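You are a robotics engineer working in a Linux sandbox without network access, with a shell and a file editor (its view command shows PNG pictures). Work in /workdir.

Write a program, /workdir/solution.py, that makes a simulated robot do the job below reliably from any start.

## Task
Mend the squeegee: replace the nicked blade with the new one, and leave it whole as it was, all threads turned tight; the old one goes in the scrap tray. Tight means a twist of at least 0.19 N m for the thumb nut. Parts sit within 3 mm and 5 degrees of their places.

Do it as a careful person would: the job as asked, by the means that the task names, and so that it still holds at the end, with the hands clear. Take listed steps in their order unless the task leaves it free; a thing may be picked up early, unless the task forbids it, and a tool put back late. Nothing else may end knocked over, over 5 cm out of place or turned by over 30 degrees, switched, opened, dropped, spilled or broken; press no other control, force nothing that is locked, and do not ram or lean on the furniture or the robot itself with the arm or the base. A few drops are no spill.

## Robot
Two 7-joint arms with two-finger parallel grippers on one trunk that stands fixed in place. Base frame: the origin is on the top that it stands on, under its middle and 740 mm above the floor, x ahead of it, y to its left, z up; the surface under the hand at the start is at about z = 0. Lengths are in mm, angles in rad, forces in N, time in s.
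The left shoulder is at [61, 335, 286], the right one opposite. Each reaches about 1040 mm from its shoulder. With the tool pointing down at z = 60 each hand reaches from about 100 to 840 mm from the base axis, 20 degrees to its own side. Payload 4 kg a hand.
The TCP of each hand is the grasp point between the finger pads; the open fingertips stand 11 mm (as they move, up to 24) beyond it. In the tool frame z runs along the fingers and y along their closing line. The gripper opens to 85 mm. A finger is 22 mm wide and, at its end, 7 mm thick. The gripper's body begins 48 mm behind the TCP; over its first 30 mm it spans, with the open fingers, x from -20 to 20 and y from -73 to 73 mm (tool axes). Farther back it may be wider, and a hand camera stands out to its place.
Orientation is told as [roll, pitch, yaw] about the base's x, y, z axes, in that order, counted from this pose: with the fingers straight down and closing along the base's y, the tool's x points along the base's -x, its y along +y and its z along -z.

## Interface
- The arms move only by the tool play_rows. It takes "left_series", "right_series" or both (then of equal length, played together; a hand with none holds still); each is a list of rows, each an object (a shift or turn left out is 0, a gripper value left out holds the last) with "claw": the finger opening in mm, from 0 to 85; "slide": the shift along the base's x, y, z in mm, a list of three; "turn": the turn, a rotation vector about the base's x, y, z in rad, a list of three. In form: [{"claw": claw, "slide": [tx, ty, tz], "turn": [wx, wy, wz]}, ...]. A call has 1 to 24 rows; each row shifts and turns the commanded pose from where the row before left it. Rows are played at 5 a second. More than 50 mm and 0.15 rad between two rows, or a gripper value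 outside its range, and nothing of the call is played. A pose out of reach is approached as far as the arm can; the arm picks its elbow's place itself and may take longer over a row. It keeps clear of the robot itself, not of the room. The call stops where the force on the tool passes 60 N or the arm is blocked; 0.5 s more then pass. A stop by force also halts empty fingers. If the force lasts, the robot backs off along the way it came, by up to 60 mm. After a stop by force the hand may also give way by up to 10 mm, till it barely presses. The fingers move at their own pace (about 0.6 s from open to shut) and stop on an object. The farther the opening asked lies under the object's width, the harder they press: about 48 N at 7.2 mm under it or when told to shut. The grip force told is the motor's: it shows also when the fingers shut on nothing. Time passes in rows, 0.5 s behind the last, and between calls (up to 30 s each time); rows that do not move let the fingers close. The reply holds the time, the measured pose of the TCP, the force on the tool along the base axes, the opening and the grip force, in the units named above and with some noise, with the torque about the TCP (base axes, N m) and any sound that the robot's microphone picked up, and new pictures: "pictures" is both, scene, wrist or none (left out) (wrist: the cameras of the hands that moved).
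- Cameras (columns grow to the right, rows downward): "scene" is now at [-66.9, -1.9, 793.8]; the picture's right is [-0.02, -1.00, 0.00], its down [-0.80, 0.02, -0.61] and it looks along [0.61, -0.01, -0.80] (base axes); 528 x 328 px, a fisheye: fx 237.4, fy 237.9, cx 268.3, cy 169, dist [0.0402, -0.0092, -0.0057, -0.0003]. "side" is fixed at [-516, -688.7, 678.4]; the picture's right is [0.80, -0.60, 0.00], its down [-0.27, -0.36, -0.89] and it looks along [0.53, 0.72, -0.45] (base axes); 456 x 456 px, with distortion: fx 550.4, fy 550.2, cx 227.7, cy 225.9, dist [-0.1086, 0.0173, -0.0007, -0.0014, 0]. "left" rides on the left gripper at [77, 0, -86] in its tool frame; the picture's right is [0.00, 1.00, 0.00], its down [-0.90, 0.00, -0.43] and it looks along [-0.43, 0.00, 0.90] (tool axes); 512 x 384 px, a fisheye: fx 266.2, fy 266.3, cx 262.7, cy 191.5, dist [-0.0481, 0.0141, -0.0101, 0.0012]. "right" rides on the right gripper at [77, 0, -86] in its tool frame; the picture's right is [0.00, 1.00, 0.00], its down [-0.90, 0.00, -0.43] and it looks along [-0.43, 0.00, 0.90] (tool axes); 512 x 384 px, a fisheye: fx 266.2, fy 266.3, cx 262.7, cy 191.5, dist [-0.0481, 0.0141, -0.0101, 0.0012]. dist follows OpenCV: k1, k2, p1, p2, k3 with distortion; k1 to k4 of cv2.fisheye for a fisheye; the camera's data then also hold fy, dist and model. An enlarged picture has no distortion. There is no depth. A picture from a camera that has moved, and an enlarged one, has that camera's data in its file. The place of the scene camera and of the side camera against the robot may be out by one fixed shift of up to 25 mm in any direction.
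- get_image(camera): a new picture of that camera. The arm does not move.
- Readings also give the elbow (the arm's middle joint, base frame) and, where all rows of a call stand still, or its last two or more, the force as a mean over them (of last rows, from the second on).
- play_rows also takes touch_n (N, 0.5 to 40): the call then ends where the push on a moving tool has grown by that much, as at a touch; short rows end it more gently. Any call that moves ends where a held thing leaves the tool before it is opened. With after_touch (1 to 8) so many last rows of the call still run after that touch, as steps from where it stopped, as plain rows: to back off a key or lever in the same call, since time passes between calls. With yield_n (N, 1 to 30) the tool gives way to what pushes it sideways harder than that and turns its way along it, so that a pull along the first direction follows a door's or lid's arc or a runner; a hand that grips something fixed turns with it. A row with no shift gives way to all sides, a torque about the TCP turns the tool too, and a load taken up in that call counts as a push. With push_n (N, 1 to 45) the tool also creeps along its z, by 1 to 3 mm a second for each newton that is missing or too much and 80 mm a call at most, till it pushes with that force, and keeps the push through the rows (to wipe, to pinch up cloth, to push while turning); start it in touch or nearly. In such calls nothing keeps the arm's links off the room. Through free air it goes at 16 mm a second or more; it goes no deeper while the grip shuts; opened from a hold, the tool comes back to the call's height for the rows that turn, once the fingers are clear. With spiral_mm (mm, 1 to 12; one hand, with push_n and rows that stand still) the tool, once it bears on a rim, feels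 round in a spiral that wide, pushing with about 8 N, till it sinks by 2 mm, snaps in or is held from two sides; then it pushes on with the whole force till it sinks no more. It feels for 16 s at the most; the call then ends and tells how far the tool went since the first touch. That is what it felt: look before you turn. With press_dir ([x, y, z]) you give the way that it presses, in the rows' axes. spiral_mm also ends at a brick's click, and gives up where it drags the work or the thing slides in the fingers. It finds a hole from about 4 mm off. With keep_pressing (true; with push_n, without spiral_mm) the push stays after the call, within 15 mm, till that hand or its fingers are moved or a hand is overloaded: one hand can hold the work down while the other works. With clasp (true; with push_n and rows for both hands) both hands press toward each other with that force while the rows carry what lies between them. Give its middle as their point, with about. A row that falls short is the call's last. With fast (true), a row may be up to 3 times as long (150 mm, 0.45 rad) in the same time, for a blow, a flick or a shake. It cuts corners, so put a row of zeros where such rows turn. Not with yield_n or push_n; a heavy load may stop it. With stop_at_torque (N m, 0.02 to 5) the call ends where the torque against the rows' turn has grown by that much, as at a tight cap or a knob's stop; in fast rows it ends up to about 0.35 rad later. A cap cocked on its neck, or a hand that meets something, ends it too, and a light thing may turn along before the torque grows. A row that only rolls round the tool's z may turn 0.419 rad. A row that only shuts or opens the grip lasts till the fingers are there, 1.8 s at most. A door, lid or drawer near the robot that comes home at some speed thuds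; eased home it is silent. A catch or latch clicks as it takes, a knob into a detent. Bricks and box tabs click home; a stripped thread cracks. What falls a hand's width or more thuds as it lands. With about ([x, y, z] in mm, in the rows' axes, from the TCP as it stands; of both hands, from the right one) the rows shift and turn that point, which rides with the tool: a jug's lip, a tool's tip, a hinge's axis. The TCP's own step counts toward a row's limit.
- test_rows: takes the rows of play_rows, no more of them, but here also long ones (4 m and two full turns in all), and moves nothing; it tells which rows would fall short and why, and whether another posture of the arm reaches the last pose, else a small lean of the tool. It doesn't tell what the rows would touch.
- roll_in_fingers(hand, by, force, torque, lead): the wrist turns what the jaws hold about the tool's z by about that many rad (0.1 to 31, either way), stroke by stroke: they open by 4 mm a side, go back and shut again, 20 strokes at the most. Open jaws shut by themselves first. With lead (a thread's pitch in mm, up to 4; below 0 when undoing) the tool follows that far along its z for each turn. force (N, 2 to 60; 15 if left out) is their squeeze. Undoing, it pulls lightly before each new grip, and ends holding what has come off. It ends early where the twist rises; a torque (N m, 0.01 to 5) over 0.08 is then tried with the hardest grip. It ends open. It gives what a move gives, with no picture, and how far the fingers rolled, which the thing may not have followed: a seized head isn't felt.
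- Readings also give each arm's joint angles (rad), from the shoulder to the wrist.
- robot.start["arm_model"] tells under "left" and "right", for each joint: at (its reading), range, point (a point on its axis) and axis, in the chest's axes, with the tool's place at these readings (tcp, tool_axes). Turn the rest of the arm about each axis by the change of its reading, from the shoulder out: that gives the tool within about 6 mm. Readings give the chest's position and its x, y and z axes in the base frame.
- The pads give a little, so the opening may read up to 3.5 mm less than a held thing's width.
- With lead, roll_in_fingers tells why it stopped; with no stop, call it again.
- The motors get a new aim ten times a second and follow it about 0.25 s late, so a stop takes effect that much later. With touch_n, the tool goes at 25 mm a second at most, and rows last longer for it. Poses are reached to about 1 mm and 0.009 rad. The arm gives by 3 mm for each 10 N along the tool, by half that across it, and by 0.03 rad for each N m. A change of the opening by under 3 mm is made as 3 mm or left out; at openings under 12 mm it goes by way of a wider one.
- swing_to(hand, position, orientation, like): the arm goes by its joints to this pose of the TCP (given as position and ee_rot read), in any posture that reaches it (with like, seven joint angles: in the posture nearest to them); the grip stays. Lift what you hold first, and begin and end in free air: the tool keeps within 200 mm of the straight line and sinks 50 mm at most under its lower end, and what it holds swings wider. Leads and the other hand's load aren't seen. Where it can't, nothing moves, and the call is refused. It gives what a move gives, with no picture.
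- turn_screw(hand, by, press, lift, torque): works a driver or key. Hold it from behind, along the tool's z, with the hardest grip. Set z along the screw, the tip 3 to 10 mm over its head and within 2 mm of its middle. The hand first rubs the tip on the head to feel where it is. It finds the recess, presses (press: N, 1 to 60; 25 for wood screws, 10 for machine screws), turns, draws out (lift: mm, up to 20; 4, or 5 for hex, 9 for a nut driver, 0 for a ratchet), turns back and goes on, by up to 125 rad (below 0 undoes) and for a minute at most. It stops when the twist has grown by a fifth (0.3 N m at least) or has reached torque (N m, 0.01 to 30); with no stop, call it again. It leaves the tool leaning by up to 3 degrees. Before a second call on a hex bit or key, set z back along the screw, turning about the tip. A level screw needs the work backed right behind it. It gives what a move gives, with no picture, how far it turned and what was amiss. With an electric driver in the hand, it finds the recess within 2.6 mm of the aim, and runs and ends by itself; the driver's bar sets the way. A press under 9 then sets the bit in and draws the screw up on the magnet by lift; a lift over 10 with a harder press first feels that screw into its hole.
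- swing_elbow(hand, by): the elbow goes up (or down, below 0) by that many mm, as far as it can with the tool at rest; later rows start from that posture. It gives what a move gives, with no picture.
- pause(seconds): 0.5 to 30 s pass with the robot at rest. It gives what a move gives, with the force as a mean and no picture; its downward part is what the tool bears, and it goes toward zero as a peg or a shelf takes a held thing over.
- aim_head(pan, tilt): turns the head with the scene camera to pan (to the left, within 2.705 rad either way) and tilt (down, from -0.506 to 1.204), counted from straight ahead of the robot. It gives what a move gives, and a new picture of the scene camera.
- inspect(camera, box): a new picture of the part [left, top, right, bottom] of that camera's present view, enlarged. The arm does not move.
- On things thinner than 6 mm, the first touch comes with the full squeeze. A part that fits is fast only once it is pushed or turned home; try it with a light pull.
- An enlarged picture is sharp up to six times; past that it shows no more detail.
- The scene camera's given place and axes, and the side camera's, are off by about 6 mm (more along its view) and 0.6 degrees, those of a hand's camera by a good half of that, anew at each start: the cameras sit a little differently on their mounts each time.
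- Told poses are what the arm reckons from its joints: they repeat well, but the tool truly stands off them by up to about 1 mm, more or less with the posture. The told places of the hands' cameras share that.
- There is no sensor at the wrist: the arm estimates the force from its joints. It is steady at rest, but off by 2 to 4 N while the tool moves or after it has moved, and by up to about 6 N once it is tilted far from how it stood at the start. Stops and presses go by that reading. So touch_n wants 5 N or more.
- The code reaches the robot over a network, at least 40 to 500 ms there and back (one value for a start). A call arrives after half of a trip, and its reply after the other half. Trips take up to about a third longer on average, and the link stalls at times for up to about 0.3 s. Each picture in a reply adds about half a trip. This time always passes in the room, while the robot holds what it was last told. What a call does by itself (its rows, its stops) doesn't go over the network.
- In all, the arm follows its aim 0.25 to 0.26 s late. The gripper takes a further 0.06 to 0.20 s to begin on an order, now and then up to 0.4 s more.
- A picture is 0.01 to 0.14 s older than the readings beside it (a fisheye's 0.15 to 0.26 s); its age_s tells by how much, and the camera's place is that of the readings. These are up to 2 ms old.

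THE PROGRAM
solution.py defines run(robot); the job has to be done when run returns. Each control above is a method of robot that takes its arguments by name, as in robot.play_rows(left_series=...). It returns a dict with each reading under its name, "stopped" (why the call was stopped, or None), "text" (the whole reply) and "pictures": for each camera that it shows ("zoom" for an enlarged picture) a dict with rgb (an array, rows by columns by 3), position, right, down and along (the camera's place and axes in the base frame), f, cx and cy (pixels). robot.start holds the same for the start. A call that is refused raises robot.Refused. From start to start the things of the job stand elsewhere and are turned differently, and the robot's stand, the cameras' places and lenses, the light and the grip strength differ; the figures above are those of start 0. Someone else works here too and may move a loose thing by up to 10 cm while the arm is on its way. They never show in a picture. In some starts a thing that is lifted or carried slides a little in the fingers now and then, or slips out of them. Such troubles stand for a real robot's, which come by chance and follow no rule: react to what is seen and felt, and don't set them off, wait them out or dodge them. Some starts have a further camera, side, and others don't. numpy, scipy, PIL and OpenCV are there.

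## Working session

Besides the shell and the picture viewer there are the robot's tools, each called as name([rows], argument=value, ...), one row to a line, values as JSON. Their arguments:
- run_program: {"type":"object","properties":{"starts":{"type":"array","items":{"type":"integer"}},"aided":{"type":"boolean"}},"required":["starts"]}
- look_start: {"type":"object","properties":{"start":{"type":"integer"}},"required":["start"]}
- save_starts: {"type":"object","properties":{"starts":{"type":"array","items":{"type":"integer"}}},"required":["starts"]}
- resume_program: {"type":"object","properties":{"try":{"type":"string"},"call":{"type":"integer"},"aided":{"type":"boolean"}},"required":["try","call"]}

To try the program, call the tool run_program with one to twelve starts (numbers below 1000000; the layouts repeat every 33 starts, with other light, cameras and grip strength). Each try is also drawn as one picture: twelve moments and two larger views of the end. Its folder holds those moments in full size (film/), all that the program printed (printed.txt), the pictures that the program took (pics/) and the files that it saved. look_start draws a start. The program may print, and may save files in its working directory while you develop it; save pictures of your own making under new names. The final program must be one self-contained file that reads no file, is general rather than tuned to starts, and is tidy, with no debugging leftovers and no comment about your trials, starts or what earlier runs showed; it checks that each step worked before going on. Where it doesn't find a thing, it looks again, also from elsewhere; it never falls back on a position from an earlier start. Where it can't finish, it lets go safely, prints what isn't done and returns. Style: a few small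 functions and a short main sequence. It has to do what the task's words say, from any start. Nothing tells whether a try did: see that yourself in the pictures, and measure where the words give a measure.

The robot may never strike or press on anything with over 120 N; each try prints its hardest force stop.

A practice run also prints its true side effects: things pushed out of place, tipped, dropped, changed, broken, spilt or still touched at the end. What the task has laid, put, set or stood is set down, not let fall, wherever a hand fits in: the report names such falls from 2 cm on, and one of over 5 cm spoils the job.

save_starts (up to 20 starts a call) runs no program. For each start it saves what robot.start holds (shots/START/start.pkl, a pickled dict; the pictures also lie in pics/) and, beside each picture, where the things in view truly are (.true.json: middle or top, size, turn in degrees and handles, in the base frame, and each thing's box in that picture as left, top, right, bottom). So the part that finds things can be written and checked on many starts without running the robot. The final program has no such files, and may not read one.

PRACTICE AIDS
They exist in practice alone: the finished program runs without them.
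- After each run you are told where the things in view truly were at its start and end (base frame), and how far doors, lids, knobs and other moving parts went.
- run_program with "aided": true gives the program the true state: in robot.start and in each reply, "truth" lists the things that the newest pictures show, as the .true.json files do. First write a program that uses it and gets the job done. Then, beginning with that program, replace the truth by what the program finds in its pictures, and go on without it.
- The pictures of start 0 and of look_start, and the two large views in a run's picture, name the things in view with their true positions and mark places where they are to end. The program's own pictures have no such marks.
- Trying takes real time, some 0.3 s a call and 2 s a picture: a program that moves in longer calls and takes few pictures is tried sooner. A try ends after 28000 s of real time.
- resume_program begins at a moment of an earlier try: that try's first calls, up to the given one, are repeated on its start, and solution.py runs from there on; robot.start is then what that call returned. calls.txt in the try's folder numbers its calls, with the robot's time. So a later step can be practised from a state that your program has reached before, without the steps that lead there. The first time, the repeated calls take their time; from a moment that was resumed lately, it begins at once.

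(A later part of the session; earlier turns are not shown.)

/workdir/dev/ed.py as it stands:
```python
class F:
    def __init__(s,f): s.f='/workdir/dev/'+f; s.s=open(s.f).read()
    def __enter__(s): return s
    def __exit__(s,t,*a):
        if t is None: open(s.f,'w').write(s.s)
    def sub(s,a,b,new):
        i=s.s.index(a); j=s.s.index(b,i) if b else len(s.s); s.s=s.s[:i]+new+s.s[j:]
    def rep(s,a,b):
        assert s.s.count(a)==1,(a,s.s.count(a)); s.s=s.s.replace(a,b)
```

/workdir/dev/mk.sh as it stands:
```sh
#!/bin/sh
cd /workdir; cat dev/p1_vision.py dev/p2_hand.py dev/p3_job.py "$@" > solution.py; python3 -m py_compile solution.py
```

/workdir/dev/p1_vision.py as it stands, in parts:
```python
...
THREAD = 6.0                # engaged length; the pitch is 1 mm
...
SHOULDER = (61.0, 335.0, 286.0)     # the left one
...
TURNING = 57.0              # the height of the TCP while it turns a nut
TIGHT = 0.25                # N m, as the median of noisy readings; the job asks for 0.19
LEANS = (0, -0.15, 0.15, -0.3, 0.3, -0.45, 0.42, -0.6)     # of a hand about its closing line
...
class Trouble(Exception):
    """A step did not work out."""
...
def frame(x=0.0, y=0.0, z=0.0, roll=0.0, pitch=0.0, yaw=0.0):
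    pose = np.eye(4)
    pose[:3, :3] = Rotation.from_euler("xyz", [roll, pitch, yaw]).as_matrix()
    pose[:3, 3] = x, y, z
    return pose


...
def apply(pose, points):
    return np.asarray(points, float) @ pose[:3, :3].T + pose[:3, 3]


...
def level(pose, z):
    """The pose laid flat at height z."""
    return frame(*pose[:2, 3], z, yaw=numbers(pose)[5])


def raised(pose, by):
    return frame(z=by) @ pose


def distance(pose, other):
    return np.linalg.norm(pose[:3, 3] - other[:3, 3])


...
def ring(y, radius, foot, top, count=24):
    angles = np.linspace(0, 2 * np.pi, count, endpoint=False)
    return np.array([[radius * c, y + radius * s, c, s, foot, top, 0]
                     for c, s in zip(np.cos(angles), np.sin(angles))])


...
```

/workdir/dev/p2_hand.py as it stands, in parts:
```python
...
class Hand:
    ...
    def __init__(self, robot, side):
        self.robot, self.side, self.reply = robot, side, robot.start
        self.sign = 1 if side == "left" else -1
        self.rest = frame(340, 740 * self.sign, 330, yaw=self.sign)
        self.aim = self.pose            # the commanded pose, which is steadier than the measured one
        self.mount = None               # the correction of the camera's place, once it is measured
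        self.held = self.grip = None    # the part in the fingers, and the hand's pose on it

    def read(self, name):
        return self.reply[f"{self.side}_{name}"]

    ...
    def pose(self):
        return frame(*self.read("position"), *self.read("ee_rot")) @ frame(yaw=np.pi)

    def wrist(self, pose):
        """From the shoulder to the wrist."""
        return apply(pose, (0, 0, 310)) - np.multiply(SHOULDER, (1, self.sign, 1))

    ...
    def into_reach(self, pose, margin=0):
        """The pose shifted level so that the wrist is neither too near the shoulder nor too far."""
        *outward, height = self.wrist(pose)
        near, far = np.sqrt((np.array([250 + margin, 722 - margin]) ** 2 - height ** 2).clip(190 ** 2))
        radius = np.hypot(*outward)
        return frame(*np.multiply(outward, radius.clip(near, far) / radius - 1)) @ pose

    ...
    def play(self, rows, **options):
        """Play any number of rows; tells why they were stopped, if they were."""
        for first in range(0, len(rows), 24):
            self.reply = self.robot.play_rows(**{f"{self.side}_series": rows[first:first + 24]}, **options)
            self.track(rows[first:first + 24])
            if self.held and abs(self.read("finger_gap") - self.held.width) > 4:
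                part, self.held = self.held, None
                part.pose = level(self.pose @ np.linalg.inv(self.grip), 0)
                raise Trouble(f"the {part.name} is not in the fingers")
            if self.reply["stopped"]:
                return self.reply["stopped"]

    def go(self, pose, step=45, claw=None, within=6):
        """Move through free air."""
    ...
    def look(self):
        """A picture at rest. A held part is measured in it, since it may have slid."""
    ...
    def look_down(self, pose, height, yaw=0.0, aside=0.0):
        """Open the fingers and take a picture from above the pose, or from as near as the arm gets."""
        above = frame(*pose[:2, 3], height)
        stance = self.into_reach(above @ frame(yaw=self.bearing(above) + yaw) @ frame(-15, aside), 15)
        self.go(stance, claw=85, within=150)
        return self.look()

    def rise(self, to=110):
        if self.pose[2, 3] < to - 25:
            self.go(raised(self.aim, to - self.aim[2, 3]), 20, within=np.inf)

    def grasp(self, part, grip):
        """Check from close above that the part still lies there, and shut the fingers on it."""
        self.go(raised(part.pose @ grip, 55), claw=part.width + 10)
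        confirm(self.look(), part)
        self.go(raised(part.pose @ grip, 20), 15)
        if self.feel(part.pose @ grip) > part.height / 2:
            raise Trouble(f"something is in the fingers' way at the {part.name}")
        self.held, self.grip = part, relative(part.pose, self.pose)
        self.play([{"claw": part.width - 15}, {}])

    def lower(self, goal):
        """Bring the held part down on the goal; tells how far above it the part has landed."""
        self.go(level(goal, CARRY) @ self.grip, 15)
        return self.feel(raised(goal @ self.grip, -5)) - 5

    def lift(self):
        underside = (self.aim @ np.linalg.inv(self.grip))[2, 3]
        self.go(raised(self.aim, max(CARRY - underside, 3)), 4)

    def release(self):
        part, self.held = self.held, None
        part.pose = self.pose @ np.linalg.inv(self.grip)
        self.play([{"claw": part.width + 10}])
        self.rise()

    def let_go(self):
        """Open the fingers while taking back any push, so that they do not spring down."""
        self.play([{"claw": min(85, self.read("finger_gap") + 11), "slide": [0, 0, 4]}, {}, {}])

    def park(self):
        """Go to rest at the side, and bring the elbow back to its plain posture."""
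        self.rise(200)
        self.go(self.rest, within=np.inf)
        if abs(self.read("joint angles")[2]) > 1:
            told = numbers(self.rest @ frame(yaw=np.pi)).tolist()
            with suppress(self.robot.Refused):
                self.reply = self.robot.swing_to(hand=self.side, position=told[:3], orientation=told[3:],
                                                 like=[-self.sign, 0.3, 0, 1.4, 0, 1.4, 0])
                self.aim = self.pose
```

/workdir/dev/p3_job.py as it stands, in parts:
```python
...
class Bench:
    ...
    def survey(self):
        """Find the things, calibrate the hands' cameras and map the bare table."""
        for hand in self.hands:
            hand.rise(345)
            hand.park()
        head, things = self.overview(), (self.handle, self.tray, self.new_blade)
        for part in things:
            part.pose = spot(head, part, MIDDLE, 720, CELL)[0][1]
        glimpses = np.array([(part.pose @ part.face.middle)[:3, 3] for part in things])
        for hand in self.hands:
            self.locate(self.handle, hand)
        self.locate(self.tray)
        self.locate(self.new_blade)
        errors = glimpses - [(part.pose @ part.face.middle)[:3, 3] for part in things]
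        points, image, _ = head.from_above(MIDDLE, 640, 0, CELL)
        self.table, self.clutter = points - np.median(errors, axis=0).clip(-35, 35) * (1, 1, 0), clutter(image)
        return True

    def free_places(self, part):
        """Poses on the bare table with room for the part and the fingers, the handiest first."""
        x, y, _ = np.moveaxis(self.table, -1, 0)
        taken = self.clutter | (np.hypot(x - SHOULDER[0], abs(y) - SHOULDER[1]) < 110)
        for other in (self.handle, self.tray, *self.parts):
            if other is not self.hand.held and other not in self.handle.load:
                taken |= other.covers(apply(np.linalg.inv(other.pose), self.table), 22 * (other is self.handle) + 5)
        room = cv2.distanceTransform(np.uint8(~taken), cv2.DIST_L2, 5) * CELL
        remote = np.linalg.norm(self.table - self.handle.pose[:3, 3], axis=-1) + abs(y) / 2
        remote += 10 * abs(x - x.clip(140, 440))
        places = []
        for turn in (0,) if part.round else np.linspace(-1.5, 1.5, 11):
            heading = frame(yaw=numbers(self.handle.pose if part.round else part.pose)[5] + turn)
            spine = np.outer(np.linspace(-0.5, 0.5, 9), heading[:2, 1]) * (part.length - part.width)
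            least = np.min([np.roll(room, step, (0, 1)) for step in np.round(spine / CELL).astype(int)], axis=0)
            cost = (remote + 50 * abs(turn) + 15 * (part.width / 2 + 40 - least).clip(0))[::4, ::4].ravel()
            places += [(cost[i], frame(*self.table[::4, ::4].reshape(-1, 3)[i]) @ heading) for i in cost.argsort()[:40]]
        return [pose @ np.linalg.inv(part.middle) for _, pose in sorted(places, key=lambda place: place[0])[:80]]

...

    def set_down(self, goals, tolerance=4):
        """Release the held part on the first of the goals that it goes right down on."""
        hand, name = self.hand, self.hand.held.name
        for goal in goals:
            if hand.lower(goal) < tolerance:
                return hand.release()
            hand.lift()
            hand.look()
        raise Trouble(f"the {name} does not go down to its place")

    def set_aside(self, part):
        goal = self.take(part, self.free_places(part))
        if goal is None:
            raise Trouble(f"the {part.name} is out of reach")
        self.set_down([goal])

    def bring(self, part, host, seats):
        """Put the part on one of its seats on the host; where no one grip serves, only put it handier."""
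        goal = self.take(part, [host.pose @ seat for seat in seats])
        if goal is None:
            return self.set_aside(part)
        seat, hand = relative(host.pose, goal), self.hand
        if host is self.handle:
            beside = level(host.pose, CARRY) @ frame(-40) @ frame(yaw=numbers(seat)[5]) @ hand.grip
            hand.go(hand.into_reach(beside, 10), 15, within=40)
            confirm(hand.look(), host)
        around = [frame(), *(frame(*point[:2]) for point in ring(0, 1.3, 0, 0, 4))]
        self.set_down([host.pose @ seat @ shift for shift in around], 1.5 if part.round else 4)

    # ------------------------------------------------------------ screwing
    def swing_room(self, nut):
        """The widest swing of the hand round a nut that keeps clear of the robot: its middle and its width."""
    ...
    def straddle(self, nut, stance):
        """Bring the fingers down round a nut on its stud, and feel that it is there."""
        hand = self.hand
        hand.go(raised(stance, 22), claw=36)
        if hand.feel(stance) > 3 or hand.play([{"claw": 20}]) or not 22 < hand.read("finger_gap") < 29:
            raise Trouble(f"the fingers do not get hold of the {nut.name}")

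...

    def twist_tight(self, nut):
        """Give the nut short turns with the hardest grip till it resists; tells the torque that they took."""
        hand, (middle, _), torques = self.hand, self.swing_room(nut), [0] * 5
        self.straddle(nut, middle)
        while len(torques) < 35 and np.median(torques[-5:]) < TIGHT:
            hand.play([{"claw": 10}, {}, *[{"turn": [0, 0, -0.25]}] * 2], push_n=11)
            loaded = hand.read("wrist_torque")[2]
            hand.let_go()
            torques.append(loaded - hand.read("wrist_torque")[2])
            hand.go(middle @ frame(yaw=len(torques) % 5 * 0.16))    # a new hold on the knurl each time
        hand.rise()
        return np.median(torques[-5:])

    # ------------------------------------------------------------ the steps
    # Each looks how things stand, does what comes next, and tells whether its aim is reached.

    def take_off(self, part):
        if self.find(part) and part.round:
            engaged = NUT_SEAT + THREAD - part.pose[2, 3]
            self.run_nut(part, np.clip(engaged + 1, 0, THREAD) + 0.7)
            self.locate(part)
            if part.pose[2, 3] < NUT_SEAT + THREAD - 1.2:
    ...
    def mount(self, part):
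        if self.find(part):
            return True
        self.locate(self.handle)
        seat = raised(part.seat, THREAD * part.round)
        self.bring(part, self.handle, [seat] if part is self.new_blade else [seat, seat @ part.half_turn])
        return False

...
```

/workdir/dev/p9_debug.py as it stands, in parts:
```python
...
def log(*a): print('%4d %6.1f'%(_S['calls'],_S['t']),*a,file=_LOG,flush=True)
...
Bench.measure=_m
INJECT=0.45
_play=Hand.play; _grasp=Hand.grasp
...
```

View /workdir/start0/pics/000_scene.png

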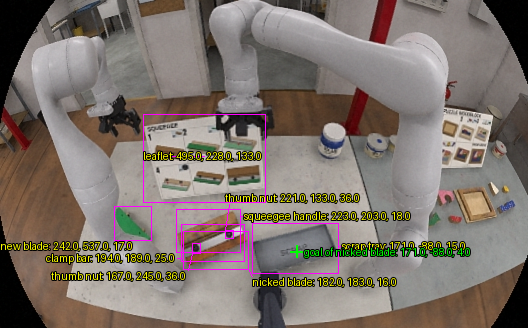

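```bash
cd /workdir/dev; cat lg sumry.py tq.py moved.py; cd ../runs; python3 ../dev/tq.py 022_start2[0-3] | cut -c1-260
```

```text
#!/bin/sh
# lg run from to [grep pattern] [width]
awk -v a=$2 -v b=$3 '$1>=a && $1<=b' /workdir/runs/$1/log.txt | grep -E "${4:-.}" | grep -v reaches | sed -E 's/^ *([0-9]+) +[0-9.]+/\1/; s/\{.touch_n.: 7\}/touch/; s/\{.push_n[^}]*\}/push/; s/,\[[^]]*\]\) *(\(.*s\))?$/)/; s/ j \[[^]]*\]//; s/ +/ /g; s/squeegee //; s/thumb //g; s/\.0\b//g; s/, /,/g' | cut -c1-${5:-170}
import sys,re,glob
for d in sys.argv[1:]:
    L=open(d+'/log.txt').read().split('\n'); pr=open(d+'/printed.txt').read()
    out=[]
    for l in L:
        if '!!!' in l: out.append(l.split()[0]+':'+re.sub(r'TROUBLE \w+ (the )?','',l.split('!!! ')[1])[:60])
        elif 'EXTRA' in l and 'sound' in l: out.append(l.split()[0]+':'+l.split('{')[1][:50])
        elif 'Traceback' in l: out.append('TRACEBACK '+L[-2])
    print(d.split('/')[-1],L[-2][:11],'|',' '.join(re.findall(r'with ([\d.-]+) N m',pr)),'|','NOT DONE '+pr.split('Not done:')[1].strip() if 'Not done' in pr else 'done','|','; '.join(out))
import sys,re
for d in sys.argv[1:]:
    out=d[4:]; a=None
    for l in open(d+'/log.txt'):
        m=re.search(r"\. [lr] (\d+) (\{.*?\})? \[(.*?)\] .* Tz (\S+) gap",l)
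        if m and m[1]=='4' and m[2] and 'push' in m[2]: a=float(m[4])
        elif m and a is not None: out+=' %d'%round(100*(a-float(m[4]))); a=None
        if 'twist_tight' in l: out+=' |%s|'%l.split()[0]
    print(out)
import sys,re,numpy as np
for d in sys.argv[1:]:
    last={}
    for l in open(d+'/log.txt'):
        if 'TRUE' not in l: continue
        for m in re.finditer(r'(squeegee handle|blade rest|scrap tray|leaflet) (-?\d+),(-?\d+),(-?\d+) y(-?\d+)',l):
            p=np.array([int(m[i]) for i in (2,3,5)])
            if m[1] in last and abs(p-last[m[1]]).max()>250: continue
            if m[1] in last and abs(p-last[m[1]]).max()>4: print(d,l[:12],m[1],last[m[1]],p)
            last[m[1]]=p
start20 5 -1 27 18 5 7 9 4 1 -8 7 36 53 -11 7 21 20 38 18 31 17 39 |1022|
start21 -7 14 -13 -2 9 46 36 27 |868| -5 4 0 1 1 -14 -1 4 -7 14 -11 -2 -1 18 3 0 1 4 0 -2 -6 -5 -5 -2 -4 -1 -8 -12 -5 -3 |1156| 1 -4 2 7 5 5 -6 0 -2 0 -6 2 3 3 -1 7 4 1 -7 5 4 -2 -8 6 -2 -2 2 -2 2 2 |1263| 3 1 -15 5 1 8 -6 0 0 3 5 -10 -11 4 4 2 32 44 31 |1337|
start22
start23 -2 -11 2 6 -4 2 -1 1 1 2 4 5 4 5 12 4 10 35 31 34 |522| 5 -3 0 4 -4 1 -1 5 8 39 48 15 22 40 |745|
```

```bash
cd /workdir/runs; cat > ../dev/gaps.py <<'E'
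import sys,re,collections,numpy as np
G=collections.defaultdict(list)
for d in sys.argv[1:]:
    part=None
    for l in open(d+'/log.txt'):
        m=re.search(r'>> grasp \w+ (\w+ \w+)',l)
        if m: part=m[1].split()[1]
        if '>> release' in l or '!!!' in l: part=None
        m=re.search(r'gap (\S+) (\S+) j',l)
        if m and part and float(m[2])>20: G[part].append(float(m[1]))
for k,v in G.items(): print(k,len(v),np.percentile(v,[0,1,2,5,50,95,98,99,100]))
E
python3 ../dev/gaps.py 019_* 022_*
```

```text
nut 475 [24.3   24.596 24.7   24.7   25.2   25.7   26.1   26.1   26.6  ]
bar 219 [29.9 29.9 29.9 29.9 30.  30.1 30.1 30.1 30.1]
blade 313 [55.9 55.9 55.9 55.9 56.  59.  59.  59.  59.8]
```

```bash
cd /workdir/dev; cat > e1.py <<'E'
from ed import F
with F('p1_vision.py') as f:
    f.rep("""TIGHT = 0.25                # N m, as the median of noisy readings; the job asks for 0.19""",
          """HIGH = 340.0                # a height of the TCP that clears everything on the table
TIGHT = 0.24                # N m, as the mean of three noisy readings; the job asks for 0.19""")
with F('p2_hand.py') as f:
    f.rep("""        self.rest = frame(340, 740 * self.sign, 330, yaw=self.sign)
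""","""        self.shoulder = np.multiply(SHOULDER, (1, self.sign, 1))
        self.rest = frame(340, 740 * self.sign, HIGH, yaw=self.sign)
""")
    f.rep("apply(pose, (0, 0, 310)) - np.multiply(SHOULDER, (1, self.sign, 1))","apply(pose, (0, 0, 310)) - self.shoulder")
    f.rep("""if self.held and abs(self.read("finger_gap") - self.held.width) > 4:""","""if self.held and not -3.5 < self.read("finger_gap") - self.held.width < 1.8:""")
    f.rep("""        self.go(stance, claw=85, within=150)
""","""        self.cross(above)
        self.go(stance, claw=85, within=150)
""")
    f.rep("""    def grasp(self, part, grip):
        \"\"\"Check from close above that the part still lies there, and shut the fingers on it.\"\"\"
""","""    def cross(self, pose):
        \"\"\"Get above a far pose in a high arc round the shoulder, wide enough for the elbow to keep its posture.\"\"\"
        above = frame(*pose[:2, 3], HIGH)
        start, end = self.bearing(level(self.aim, HIGH)), self.bearing(above)
        if abs(end - start) > 0.7 and distance(level(self.aim, HIGH), above) > 250:
            self.rise(HIGH)
            for bearing in np.linspace(start, end, 4)[1:-1]:
                self.go(frame(*self.shoulder[:2], HIGH, yaw=bearing) @ frame(400), within=np.inf)
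            self.go(self.into_reach(above @ frame(yaw=end), 15), within=np.inf)

    def grasp(self, part, grip):
        \"\"\"Check from close above that the part still lies there, and shut the fingers on it.\"\"\"
        self.cross(part.pose)
""")
    f.rep("""        self.rise(200)
        self.go(self.rest""","""        self.rise(HIGH)
        self.cross(self.rest)
        self.go(self.rest""")
    f.rep("self.go(raised(self.aim, to - self.aim[2, 3]), 20, within=np.inf)","self.go(raised(self.aim, to - self.aim[2, 3]), 20, within=np.inf)")
with F('p3_job.py') as f:
    f.rep("""        remote = np.linalg.norm(self.table - self.handle.pose[:3, 3], axis=-1) + abs(y) / 2
        remote += 10 * abs(x - x.clip(140, 440))
""","""        in_front = apply(self.handle.pose @ part.seat, (-90, 0, 0))
        remote = np.linalg.norm(self.table - in_front, axis=-1) + abs(y) / 2 + 10 * abs(x - x.clip(140, 440))
""")
    f.sub("    def set_down(self, goals","    def set_aside",'''    def set_down(self, goal, tolerance=4):
        """Release the held part once it goes right down on the goal; till then measure it anew and try round about."""
        hand, name = self.hand, self.hand.held.name
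        for x, y in ((0, 0), (0, 0), (1.3, 0), (0, 1.3), (-1.3, 0), (0, -1.3)):
            if hand.lower(goal @ frame(x, y)) < tolerance:
                return hand.release()
            hand.lift()
            hand.look()
        raise Trouble(f"the {name} does not go down to its place")

''')
    f.rep("self.set_down([goal])","self.set_down(goal)")
    f.rep("""        around = [frame(), *(frame(*point[:2]) for point in ring(0, 1.3, 0, 0, 4))]
        self.set_down([host.pose @ seat @ shift for shift in around], 1.5 if part.round else 4)
""","""        self.set_down(host.pose @ seat, 1.7 if part.round else 4)
""")
    f.sub("    def twist_tight","    # ------------------------------------------------------------ the steps",'''    def twist_tight(self, nut):
        """Give the nut short turns with the hardest grip till it resists; tells the torque that they took."""
        hand, (middle, _), torques = self.hand, self.swing_room(nut), [0, 0, 0]
        self.straddle(nut, middle)
        while len(torques) < 40 and np.mean(torques[-3:]) < TIGHT:
            hand.play([{"claw": 10}, {}, *[{"turn": [0, 0, -0.21]}] * 2], push_n=11)
            loaded = hand.read("wrist_torque")[2]
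            hand.let_go()
            torques.append(loaded - hand.read("wrist_torque")[2])
            hand.go(middle @ frame(yaw=len(torques) % 5 * 0.16))    # a new hold on the knurl each time
        hand.rise()
        return np.mean(torques[-3:])

''')
    f.rep("""        seat = raised(part.seat, THREAD * part.round)
        self.bring(part, self.handle, [seat] if part is self.new_blade else [seat, seat @ part.half_turn])
""","""        self.bring(part, self.handle, [raised(part.seat, THREAD * part.round)])
""")
with F('p9_debug.py') as f:
    f.rep("INJECT=0.45","INJECT=0")
E
python3 e1.py && cd .. && dev/mk.sh dev/p9_debug.py
```

```text
(no output)
```

```bash
cd /workdir/dev; python3 - <<'E'
from ed import F
with F('p3_job.py') as f:
    f.rep("            hand.rise(345)\n","")
E
cd .. && dev/mk.sh dev/p9_debug.py && echo ok
```

```text
ok
```

run_program(starts=[29,30,32,36,71,39,41,84,97,35,37,40], aided=true)

```text
start 29: the program ran to its end; ended at 1490 s after 606 calls; force stops 0; side effects: none; picture: runs/023_start29/film.png
truly, at the start (base frame, mm): squeegee handle middle [293.0, 13.0, 18.0], turned -99.0 degrees; new blade middle [241.0, 278.0, 17.0], turned -91.0 degrees; clamp bar middle [261.0, 18.0, 25.0], turned -99.0 degrees; thumb nut middle [271.0, 79.0, 36.0], turned -99.0 degrees; thumb nut middle [251.0, -43.0, 36.0], turned -99.0 degrees; nicked blade middle [248.0, 20.0, 16.0], turned -99.0 degrees; scrap top [255.0, -332.0, 4.0], turned -76.0 degrees; leaflet middle [522.0, 15.0, 133.0], turned -100.0 degrees; scrap tray middle [255.0, -332.0, 15.0], turned -76.0 degrees; blade rest middle [241.0, 278.0, 6.0], turned -91.0 degrees; screen ink pot middle [620.0, -488.0, 65.0], turned -102.0 degrees
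truly, at the end (base frame, mm): squeegee handle middle [295.0, 14.0, 18.0], turned -100.0 degrees; new blade middle [250.0, 22.0, 16.0], turned -100.0 degrees; clamp bar middle [262.0, 21.0, 25.0], turned -100.0 degrees; thumb nut middle [273.0, 81.0, 36.0], turned 107.0 degrees; thumb nut middle [252.0, -41.0, 36.0], turned 101.0 degrees; nicked blade middle [255.0, -333.0, 9.0], turned -76.0 degrees; scrap top [255.0, -332.0, 4.0], turned -76.0 degrees; cloud piece middle [344.0, -883.0, 12.0], turned -78.0 degrees; headland piece middle [232.0, -875.0, 12.0], turned -73.0 degrees; relief ink tin middle [620.0, -712.0, 35.0], turned -84.0 degrees; sky piece middle [330.0, -1004.0, 12.0], turned -99.0 degrees; hull piece middle [220.0, -1012.0, 12.0], turned -104.0 degrees; relief ink tin middle [640.0, -832.0, 28.0], turned -67.0 degrees
Setback: the clamp bar is not in the fingers.
Setback: the clamp bar is not where it should be.
The first nut resists with 0.28 N m.
The second nut resists with 0.24 N m.

start 30: the program ran to its end; ended at 1120 s after 467 calls; force stops 0; side effects: none; picture: runs/023_start30/film.png
truly, at the start (base frame, mm): squeegee handle middle [323.0, 52.0, 18.0], turned -147.0 degrees; new blade middle [164.0, 321.0, 17.0], turned -92.0 degrees; clamp bar middle [305.0, 80.0, 25.0], turned -147.0 degrees; thumb nut middle [357.0, 114.0, 36.0], turned -147.0 degrees; thumb nut middle [253.0, 46.0, 36.0], turned -147.0 degrees; nicked blade middle [298.0, 91.0, 16.0], turned -147.0 degrees; scrap top [345.0, -233.0, 4.0], turned -114.0 degrees; leaflet middle [593.0, 76.0, 133.0], turned -92.0 degrees; scrap tray middle [345.0, -233.0, 15.0], turned -114.0 degrees; blade rest middle [164.0, 321.0, 6.0], turned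 -92.0 degrees; screen ink pot middle [620.0, -388.0, 65.0], turned -102.0 degrees
truly, at the end (base frame, mm): squeegee handle middle [323.0, 52.0, 18.0], turned -147.0 degrees; new blade middle [164.0, 321.0, 17.0], turned -92.0 degrees; clamp bar middle [305.0, 80.0, 25.0], turned -147.0 degrees; thumb nut middle [357.0, 114.0, 36.0], turned -147.0 degrees; thumb nut middle [253.0, 46.0, 36.0], turned -147.0 degrees; nicked blade middle [298.0, 91.0, 16.0], turned -147.0 degrees; scrap top [345.0, -233.0, 4.0], turned -114.0 degrees; cloud piece middle [344.0, -783.0, 12.0], turned -78.0 degrees; headland piece middle [232.0, -775.0, 12.0], turned -73.0 degrees; sky piece middle [330.0, -904.0, 12.0], turned -99.0 degrees; hull piece middle [220.0, -912.0, 12.0], turned -104.0 degrees; relief ink tin middle [620.0, -612.0, 35.0], turned -84.0 degrees; relief ink tin middle [640.0, -732.0, 28.0], turned -67.0 degrees
Setback: the right hand did not get there: out of reach.
Setback: the right hand did not get there: out of reach.
Setback: the right hand did not get there: out of reach.
Setback: the right hand did not get there: out of reach.
Setback: the right hand did not get there: out of reach.
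Setback: the right hand did not get there: out of reach.
Setback: the right hand did not get there: out of reach.
Setback: the right hand did not get there: out of reach.
Setback: the right hand did not get there: out of reach.
Setback: the right hand did not get there: out of reach.
Not done: survey
Not done: take off first nut
Not done: take off second nut
Not done: take off clamp bar
Not done: scrap nicked blade
Not done: mount new blade
Not done: mount clamp bar
Not done: tighten first nut
Not done: tighten second nut

start 32: the program ran to its end; ended at 1412 s after 577 calls; force stops 0; side effects: none; picture: runs/023_start32/film.png
truly, at the start (base frame, mm): squeegee handle middle [315.0, -36.0, 18.0], turned -73.0 degrees; new blade middle [219.0, 280.0, 17.0], turned -102.0 degrees; clamp bar middle [283.0, -46.0, 25.0], turned -73.0 degrees; thumb nut middle [266.0, 14.0, 36.0], turned -73.0 degrees; thumb nut middle [301.0, -105.0, 36.0], turned -73.0 degrees; nicked blade middle [271.0, -49.0, 16.0], turned -73.0 degrees; scrap top [230.0, -319.0, 4.0], turned -85.0 degrees; leaflet middle [530.0, -13.0, 133.0], turned -92.0 degrees; screen ink pot middle [570.0, -538.0, 65.0], turned -102.0 degrees; scrap tray middle [230.0, -319.0, 15.0], turned -85.0 degrees; blade rest middle [219.0, 280.0, 6.0], turned -102.0 degrees
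truly, at the end (base frame, mm): squeegee handle middle [314.0, -36.0, 18.0], turned -74.0 degrees; new blade middle [271.0, -49.0, 16.0], turned -74.0 degrees; clamp bar middle [282.0, -45.0, 25.0], turned -74.0 degrees; thumb nut middle [266.0, 14.0, 36.0], turned 132.0 degrees; thumb nut middle [300.0, -105.0, 36.0], turned 145.0 degrees; nicked blade middle [231.0, -321.0, 9.0], turned -85.0 degrees; scrap top [230.0, -319.0, 4.0], turned -85.0 degrees; cloud piece middle [294.0, -933.0, 12.0], turned -78.0 degrees; relief ink tin middle [570.0, -762.0, 35.0], turned -84.0 degrees; headland piece middle [183.0, -925.0, 12.0], turned -73.0 degrees; screen ink pot middle [570.0, -538.0, 65.0], turned -102.0 degrees; relief ink tin middle [590.0, -882.0, 28.0], turned -67.0 degrees
The first nut resists with 0.33 N m.
The second nut resists with 0.34 N m.

start 36: the program ran to its end; ended at 1420 s after 523 calls; force stops 0; side effects: none; picture: runs/023_start36/film.png
truly, at the start (base frame, mm): squeegee handle middle [232.0, 20.0, 18.0], turned -110.0 degrees; new blade middle [270.0, 279.0, 17.0], turned -123.0 degrees; clamp bar middle [201.0, 31.0, 25.0], turned -110.0 degrees; thumb nut middle [222.0, 89.0, 36.0], turned -110.0 degrees; thumb nut middle [180.0, -27.0, 36.0], turned -110.0 degrees; nicked blade middle [188.0, 36.0, 16.0], turned -110.0 degrees; scrap top [222.0, -299.0, 4.0], turned -102.0 degrees; blade rest middle [270.0, 279.0, 6.0], turned -123.0 degrees; leaflet middle [581.0, -22.0, 133.0], turned -96.0 degrees; scrap tray middle [222.0, -299.0, 15.0], turned -102.0 degrees
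truly, at the end (base frame, mm): squeegee handle middle [232.0, 23.0, 18.0], turned -111.0 degrees; new blade middle [189.0, 40.0, 16.0], turned -111.0 degrees; clamp bar middle [200.0, 36.0, 25.0], turned -111.0 degrees; thumb nut middle [223.0, 93.0, 36.0], turned 106.0 degrees; thumb nut middle [179.0, -23.0, 36.0], turned 81.0 degrees; nicked blade middle [219.0, -298.0, 9.0], turned -102.0 degrees; scrap top [222.0, -299.0, 4.0], turned -102.0 degrees; cloud piece middle [344.0, -883.0, 12.0], turned -78.0 degrees; headland piece middle [232.0, -875.0, 12.0], turned -73.0 degrees; relief ink tin middle [620.0, -712.0, 35.0], turned -84.0 degrees; sky piece middle [329.0, -1004.0, 12.0], turned -99.0 degrees; relief ink tin middle [640.0, -832.0, 28.0], turned -67.0 degrees; hull piece middle [219.0, -1012.0, 12.0], turned -104.0 degrees
The first nut resists with 0.25 N m.
The second nut resists with 0.33 N m.

start 71: the program ran to its end; ended at 1621 s after 562 calls; force stops 0; side effects: none; picture: runs/023_start71/film.png
truly, at the start (base frame, mm): squeegee handle middle [300.0, 162.0, 18.0], turned -140.0 degrees; new blade middle [168.0, 480.0, 17.0], turned -71.0 degrees; clamp bar middle [279.0, 187.0, 25.0], turned -140.0 degrees; thumb nut middle [326.0, 227.0, 36.0], turned -140.0 degrees; thumb nut middle [231.0, 147.0, 36.0], turned -140.0 degrees; nicked blade middle [270.0, 197.0, 16.0], turned -140.0 degrees; scrap top [147.0, -124.0, 4.0], turned -94.0 degrees; leaflet middle [578.0, 287.0, 133.0], turned -87.0 degrees; blade rest middle [168.0, 480.0, 6.0], turned -71.0 degrees; scrap tray middle [147.0, -124.0, 15.0], turned -94.0 degrees
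truly, at the end (base frame, mm): squeegee handle middle [299.0, 168.0, 18.0], turned -140.0 degrees; new blade middle [269.0, 203.0, 16.0], turned -140.0 degrees; clamp bar middle [278.0, 194.0, 25.0], turned -140.0 degrees; thumb nut middle [325.0, 233.0, 36.0], turned 79.0 degrees; thumb nut middle [230.0, 153.0, 36.0], turned 77.0 degrees; nicked blade middle [146.0, -124.0, 9.0], turned -94.0 degrees; scrap top [147.0, -124.0, 4.0], turned -94.0 degrees; sky piece middle [329.0, -804.0, 12.0], turned -99.0 degrees; cloud piece middle [344.0, -683.0, 12.0], turned -78.0 degrees; headland piece middle [232.0, -675.0, 12.0], turned -73.0 degrees; hull piece middle [219.0, -812.0, 12.0], turned -104.0 degrees; relief ink tin middle [640.0, -632.0, 28.0], turned -67.0 degrees
The first nut resists with 0.36 N m.
The second nut resists with 0.30 N m.

start 39: the program ran to its end; ended at 1477 s after 574 calls; force stops 0; side effects: none; picture: runs/023_start39/film.png
truly, at the start (base frame, mm): squeegee handle middle [269.0, 16.0, 18.0], turned -102.0 degrees; new blade middle [225.0, 337.0, 17.0], turned -61.0 degrees; clamp bar middle [236.0, 23.0, 25.0], turned -102.0 degrees; thumb nut middle [250.0, 83.0, 36.0], turned -102.0 degrees; thumb nut middle [224.0, -38.0, 36.0], turned -102.0 degrees; nicked blade middle [224.0, 25.0, 16.0], turned -102.0 degrees; scrap top [371.0, -352.0, 4.0], turned -63.0 degrees; scrap tray middle [371.0, -352.0, 15.0], turned -63.0 degrees; leaflet middle [535.0, 91.0, 133.0], turned -76.0 degrees; screen ink pot middle [620.0, -488.0, 65.0], turned -102.0 degrees; blade rest middle [225.0, 337.0, 6.0], turned -61.0 degrees
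truly, at the end (base frame, mm): squeegee handle middle [271.0, 17.0, 18.0], turned -103.0 degrees; new blade middle [227.0, 28.0, 16.0], turned -103.0 degrees; clamp bar middle [239.0, 25.0, 25.0], turned -103.0 degrees; thumb nut middle [253.0, 85.0, 36.0], turned -56.0 degrees; thumb nut middle [225.0, -35.0, 36.0], turned 109.0 degrees; nicked blade middle [381.0, -348.0, 9.0], turned -62.0 degrees; scrap top [372.0, -352.0, 4.0], turned -63.0 degrees; cloud piece middle [344.0, -883.0, 12.0], turned -78.0 degrees; headland piece middle [232.0, -875.0, 12.0], turned -73.0 degrees; relief ink tin middle [620.0, -712.0, 35.0], turned -84.0 degrees; sky piece middle [329.0, -1004.0, 12.0], turned -99.0 degrees; hull piece middle [219.0, -1012.0, 12.0], turned -104.0 degrees; relief ink tin middle [640.0, -832.0, 28.0], turned -67.0 degrees
Setback: the nicked blade is not in the fingers.
The first nut resists with 0.25 N m.
The second nut resists with 0.29 N m.

start 41: the program ran to its end; ended at 1679 s after 604 calls; force stops 0; side effects: none; picture: runs/023_start41/film.png
truly, at the start (base frame, mm): squeegee handle middle [175.0, -4.0, 18.0], turned -100.0 degrees; new blade middle [288.0, 256.0, 17.0], turned -52.0 degrees; clamp bar middle [142.0, 2.0, 25.0], turned -100.0 degrees; thumb nut middle [153.0, 63.0, 36.0], turned -100.0 degrees; thumb nut middle [132.0, -59.0, 36.0], turned -100.0 degrees; nicked blade middle [130.0, 4.0, 16.0], turned -100.0 degrees; scrap top [298.0, -328.0, 4.0], turned -72.0 degrees; leaflet middle [533.0, -72.0, 133.0], turned -91.0 degrees; scrap tray middle [298.0, -328.0, 15.0], turned -72.0 degrees; screen ink pot middle [620.0, -488.0, 65.0], turned -102.0 degrees; blade rest middle [288.0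, 256.0, 6.0], turned -52.0 degrees
truly, at the end (base frame, mm): squeegee handle middle [174.0, 1.0, 18.0], turned -101.0 degrees; new blade middle [128.0, 10.0, 16.0], turned -101.0 degrees; clamp bar middle [142.0, 8.0, 25.0], turned -101.0 degrees; thumb nut middle [153.0, 68.0, 36.0], turned 95.0 degrees; thumb nut middle [130.0, -54.0, 36.0], turned 118.0 degrees; nicked blade middle [298.0, -328.0, 9.0], turned -71.0 degrees; scrap top [298.0, -328.0, 4.0], turned -72.0 degrees; cloud piece middle [344.0, -883.0, 12.0], turned -78.0 degrees; headland piece middle [232.0, -875.0, 12.0], turned -73.0 degrees; relief ink tin middle [620.0, -712.0, 35.0], turned -84.0 degrees; sky piece middle [330.0, -1004.0, 12.0], turned -99.0 degrees; hull piece middle [220.0, -1012.0, 12.0], turned -104.0 degrees; relief ink tin middle [640.0, -832.0, 28.0], turned -67.0 degrees
The first nut resists with 0.36 N m.
The second nut resists with 0.36 N m.

start 84: the program ran to its end; ended at 1482 s after 575 calls; force stops 0; side effects: none; picture: runs/023_start84/film.png
truly, at the start (base frame, mm): squeegee handle middle [380.0, 36.0, 18.0], turned -98.0 degrees; new blade middle [385.0, 289.0, 17.0], turned -89.0 degrees; clamp bar middle [348.0, 41.0, 25.0], turned -98.0 degrees; thumb nut middle [357.0, 103.0, 36.0], turned -98.0 degrees; thumb nut middle [339.0, -20.0, 36.0], turned -98.0 degrees; nicked blade middle [335.0, 43.0, 16.0], turned -98.0 degrees; scrap top [274.0, -258.0, 4.0], turned -95.0 degrees; blade rest middle [385.0, 289.0, 6.0], turned -89.0 degrees; leaflet middle [579.0, -10.0, 133.0], turned -89.0 degrees; scrap tray middle [274.0, -258.0, 15.0], turned -95.0 degrees
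truly, at the end (base frame, mm): squeegee handle middle [383.0, 39.0, 18.0], turned -99.0 degrees; new blade middle [338.0, 47.0, 16.0], turned -99.0 degrees; clamp bar middle [350.0, 45.0, 25.0], turned -99.0 degrees; thumb nut middle [359.0, 106.0, 36.0], turned 111.0 degrees; thumb nut middle [341.0, -17.0, 36.0], turned 112.0 degrees; nicked blade middle [275.0, -259.0, 9.0], turned -95.0 degrees; scrap top [274.0, -258.0, 4.0], turned -95.0 degrees; cloud piece middle [344.0, -883.0, 12.0], turned -78.0 degrees; headland piece middle [232.0, -875.0, 12.0], turned -73.0 degrees; relief ink tin middle [620.0, -712.0, 35.0], turned -84.0 degrees; sky piece middle [330.0, -1004.0, 12.0], turned -99.0 degrees; hull piece middle [220.0, -1012.0, 12.0], turned -104.0 degrees; relief ink tin middle [640.0, -832.0, 28.0], turned -67.0 degrees
The first nut resists with 0.34 N m.
The second nut resists with 0.26 N m.

start 97: the program ran to its end; ended at 1534 s after 586 calls; force stops 0; side effects: none; picture: runs/023_start97/film.png
truly, at the start (base frame, mm): squeegee handle middle [156.0, 56.0, 18.0], turned -103.0 degrees; new blade middle [281.0, 394.0, 17.0], turned -66.0 degrees; clamp bar middle [124.0, 64.0, 25.0], turned -103.0 degrees; thumb nut middle [138.0, 124.0, 36.0], turned -103.0 degrees; thumb nut middle [110.0, 3.0, 36.0], turned -103.0 degrees; nicked blade middle [111.0, 67.0, 16.0], turned -103.0 degrees; scrap top [273.0, -231.0, 4.0], turned -102.0 degrees; leaflet middle [521.0, -16.0, 133.0], turned -93.0 degrees; scrap tray middle [273.0, -231.0, 15.0], turned -102.0 degrees; blade rest middle [281.0, 394.0, 6.0], turned -66.0 degrees; screen ink pot middle [570.0, -438.0, 65.0], turned -102.0 degrees
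truly, at the end (base frame, mm): squeegee handle middle [154.0, 56.0, 18.0], turned -104.0 degrees; new blade middle [110.0, 68.0, 16.0], turned -104.0 degrees; clamp bar middle [122.0, 65.0, 25.0], turned -104.0 degrees; thumb nut middle [137.0, 125.0, 36.0], turned 90.0 degrees; thumb nut middle [108.0, 4.0, 36.0], turned 96.0 degrees; nicked blade middle [274.0, -233.0, 9.0], turned -102.0 degrees; scrap top [273.0, -231.0, 4.0], turned -102.0 degrees; cloud piece middle [294.0, -833.0, 12.0], turned -78.0 degrees; headland piece middle [182.0, -825.0, 12.0], turned -73.0 degrees; relief ink tin middle [570.0, -662.0, 35.0], turned -84.0 degrees; sky piece middle [280.0, -954.0, 12.0], turned -99.0 degrees; relief ink tin middle [590.0, -782.0, 28.0], turned -67.0 degrees; hull piece middle [170.0, -962.0, 12.0], turned -104.0 degrees
Setback: the first nut is not in the fingers.
The first nut resists with 0.31 N m.
The second nut resists with 0.26 N m.

start 35: the program ran to its end; ended at 1759 s after 749 calls; force stops 0; side effects: none; picture: runs/023_start35/film.png
truly, at the start (base frame, mm): squeegee handle middle [215.0, -119.0, 18.0], turned -123.0 degrees; new blade middle [220.0, 179.0, 17.0], turned -115.0 degrees; clamp bar middle [187.0, -101.0, 25.0], turned -123.0 degrees; thumb nut middle [221.0, -49.0, 36.0], turned -123.0 degrees; thumb nut middle [153.0, -153.0, 36.0], turned -123.0 degrees; nicked blade middle [176.0, -94.0, 16.0], turned -123.0 degrees; scrap top [311.0, -444.0, 4.0], turned -85.0 degrees; screen ink pot middle [570.0, -588.0, 65.0], turned -102.0 degrees; leaflet middle [486.0, -45.0, 133.0], turned -98.0 degrees; scrap tray middle [311.0, -444.0, 15.0], turned -85.0 degrees; relief ink tin middle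 [570.0, -812.0, 35.0], turned -84.0 degrees; relief ink tin middle [590.0, -932.0, 28.0], turned -67.0 degrees
truly, at the end (base frame, mm): squeegee handle middle [220.0, -130.0, 18.0], turned -125.0 degrees; new blade middle [182.0, -104.0, 16.0], turned -124.0 degrees; clamp bar middle [193.0, -110.0, 25.0], turned -125.0 degrees; thumb nut middle [229.0, -60.0, 36.0], turned 100.0 degrees; thumb nut middle [158.0, -162.0, 36.0], turned 97.0 degrees; nicked blade middle [312.0, -446.0, 9.0], turned -85.0 degrees; scrap top [311.0, -444.0, 4.0], turned -85.0 degrees; relief ink tin middle [570.0, -812.0, 35.0], turned -84.0 degrees; screen ink pot middle [570.0, -588.0, 65.0], turned -102.0 degrees; cloud piece middle [294.0, -983.0, 12.0], turned -78.0 degrees; headland piece middle [182.0, -975.0, 12.0], turned -73.0 degrees; relief ink tin middle [590.0, -932.0, 28.0], turned -67.0 degrees; scrap tray middle [311.0, -444.0, 15.0], turned -85.0 degrees
Setback: the clamp bar is not in the fingers.
Setback: the clamp bar is not in the fingers.
Setback: the nicked blade is not in the fingers.
Setback: the clamp bar is not in the fingers.
The first nut resists with 0.35 N m.
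The second nut resists with 0.24 N m.

start 37: the program ran to its end; ended at 1731 s after 652 calls; force stops 0; side effects: none; picture: runs/023_start37/film.png
truly, at the start (base frame, mm): squeegee handle middle [314.0, -132.0, 18.0], turned -155.0 degrees; new blade middle [126.0, 155.0, 17.0], turned -83.0 degrees; clamp bar middle [301.0, -102.0, 25.0], turned -155.0 degrees; thumb nut middle [357.0, -76.0, 36.0], turned -155.0 degrees; thumb nut middle [244.0, -128.0, 36.0], turned -155.0 degrees; nicked blade middle [295.0, -90.0, 16.0], turned -155.0 degrees; scrap top [278.0, -413.0, 4.0], turned -74.0 degrees; leaflet middle [572.0, -114.0, 133.0], turned -93.0 degrees; scrap tray middle [278.0, -413.0, 15.0], turned -74.0 degrees; screen ink pot middle [620.0, -588.0, 65.0], turned -102.0 degrees
truly, at the end (base frame, mm): squeegee handle middle [314.0, -136.0, 18.0], turned -155.0 degrees; new blade middle [295.0, -94.0, 16.0], turned -155.0 degrees; clamp bar middle [300.0, -105.0, 25.0], turned -155.0 degrees; thumb nut middle [357.0, -80.0, 36.0], turned 43.0 degrees; thumb nut middle [244.0, -132.0, 36.0], turned 75.0 degrees; nicked blade middle [276.0, -411.0, 9.0], turned 106.0 degrees; scrap top [278.0, -413.0, 4.0], turned -74.0 degrees; cloud piece middle [344.0, -983.0, 12.0], turned -78.0 degrees; relief ink tin middle [620.0, -812.0, 35.0], turned -84.0 degrees; screen ink pot middle [620.0, -588.0, 65.0], turned -102.0 degrees; headland piece middle [233.0, -975.0, 12.0], turned -73.0 degrees
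Setback: the clamp bar is not in the fingers.
Setback: something is in the fingers' way at the clamp bar.
The first nut resists with 0.28 N m.
The second nut resists with 0.31 N m.

start 40: the program ran to its end; ended at 1445 s after 522 calls; force stops 0; side effects: none; picture: runs/023_start40/film.png
truly, at the start (base frame, mm): squeegee handle middle [349.0, -9.0, 18.0], turned -60.0 degrees; new blade middle [334.0, 253.0, 17.0], turned -101.0 degrees; clamp bar middle [321.0, -25.0, 25.0], turned -61.0 degrees; thumb nut middle [290.0, 29.0, 36.0], turned -60.0 degrees; thumb nut middle [351.0, -79.0, 36.0], turned -60.0 degrees; nicked blade middle [309.0, -32.0, 16.0], turned -60.0 degrees; scrap top [230.0, -377.0, 4.0], turned -116.0 degrees; leaflet middle [599.0, -102.0, 133.0], turned -91.0 degrees; blade rest middle [334.0, 253.0, 6.0], turned -101.0 degrees; screen ink pot middle [620.0, -538.0, 65.0], turned -102.0 degrees; scrap tray middle [230.0, -377.0, 15.0], turned -116.0 degrees
truly, at the end (base frame, mm): squeegee handle middle [351.0, -10.0, 18.0], turned -60.0 degrees; new blade middle [312.0, -33.0, 16.0], turned -60.0 degrees; clamp bar middle [323.0, -27.0, 25.0], turned -59.0 degrees; thumb nut middle [292.0, 27.0, 36.0], turned 133.0 degrees; thumb nut middle [354.0, -80.0, 36.0], turned 133.0 degrees; nicked blade middle [231.0, -378.0, 9.0], turned -115.0 degrees; scrap top [230.0, -377.0, 4.0], turned -116.0 degrees; cloud piece middle [344.0, -933.0, 12.0], turned -78.0 degrees; headland piece middle [233.0, -925.0, 12.0], turned -73.0 degrees; relief ink tin middle [620.0, -762.0, 35.0], turned -84.0 degrees; screen ink pot middle [620.0, -538.0, 65.0], turned -102.0 degrees
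The first nut resists with 0.35 N m.
The second nut resists with 0.33 N m.
```

```bash
cd /workdir/runs; python3 ../dev/sumry.py 023_* | cut -c1-420; python3 ../dev/tq.py 023_* | cut -c1-200; python3 ../dev/moved.py 023_*
```

```text
023_start29  606 1489.8 | 0.28 0.24 | done | 201:clamp bar is not in the fingers; 351:clamp bar is not where it should be
023_start30  467 1119.9 |  | NOT DONE survey | 60:right hand did not get there: out of reach; 105:right hand did not get there: out of reach; 149:right hand did not get there: out of reach; 193:right hand did not get there: out of reach; 237:right hand did not get there: out of reach; 282:right hand did not get there: out of reach; 326:right hand did not get there: out of reach; 370:right hand did not get there: out 
023_start32  577 1411.7 | 0.33 0.34 | done | 
023_start35  749 1759.3 | 0.35 0.24 | done | 206:clamp bar is not in the fingers; 245:clamp bar is not in the fingers; 327:nicked blade is not in the fingers; 488:clamp bar is not in the fingers
023_start36  523 1420.1 | 0.25 0.33 | done | 
023_start37  652 1730.6 | 0.28 0.31 | done | 307:clamp bar is not in the fingers; 335:something is in the fingers' way at the clamp bar
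023_start39  574 1476.6 | 0.25 0.29 | done | 256:nicked blade is not in the fingers
023_start40  522 1445.0 | 0.35 0.33 | done | 
023_start41  604 1678.9 | 0.36 0.36 | done | 
023_start71  562 1621.2 | 0.36 0.30 | done | 
023_start84  575 1481.7 | 0.34 0.26 | done | 
023_start97  586 1533.8 | 0.31 0.26 | done | 355:first nut is not in the fingers
start29 2 4 -2 -1 -3 2 4 7 6 12 51 21 |498| 6 3 2 -2 -2 4 3 45 25 |588|
start30
start32 2 5 5 2 2 3 8 2 1 10 2 -1 2 3 -9 28 22 9 21 40 39 |460| 1 -8 2 -3 -2 1 1 -11 4 17 44 41 |559|
start35 5 0 -2 -23 -11 -1 -3 -1 1 45 58 |623| -2 12 -2 10 -12 -3 20 1 0 -9 -2 6 8 10 55 |731|
start36 0 -2 11 1 -6 6 -2 5 20 51 |415| 1 -7 0 -4 5 -1 24 28 46 |505|
start37 0 -10 -9 -14 -10 -12 -6 -2 -2 -21 -9 -6 -8 -1 -3 10 34 41 |503| -4 -9 -11 -2 -13 -12 -8 -8 -12 -6 -5 -10 -2 -18 -16 -2 -10 -1 -6 -7 24 43 25 |634|
start39 2 -1 5 0 -4 0 35 41 |431| 13 -7 -8 -6 -6 1 1 -7 -3 -4 3 -9 -1 9 -8 26 37 23 |556|
start40 1 -4 -2 -8 -7 7 27 34 43 |390| 6 -7 -1 0 -2 -4 4 -4 -1 -1 -3 -3 -2 -4 12 37 51 |504|
start41 15 14 3 11 4 -6 -4 -4 -1 2 1 16 14 40 53 |451| -3 2 3 7 5 -3 8 -7 0 1 -2 4 0 6 7 -3 6 12 -1 -3 0 19 48 40 |586|
start71 5 10 19 -16 -6 1 -6 13 -2 -15 3 15 29 63 |454| -5 -8 -7 21 -30 -2 15 45 31 |544|
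start84 2 1 -3 0 0 -3 -6 6 1 13 36 52 |455| 0 5 2 -5 2 1 -1 0 8 5 0 26 53 |557|
start97 2 5 -1 2 9 -2 13 6 5 1 2 6 14 24 56 |469| 0 1 2 -1 5 3 1 2 8 10 31 37 |568|
023_start35  245  695.3  squeegee handle [ 216 -120  -32] [ 220 -126  -35]
023_start35  557 1247.6  leaflet [486 -45  -8] [493 -47  -8]
```

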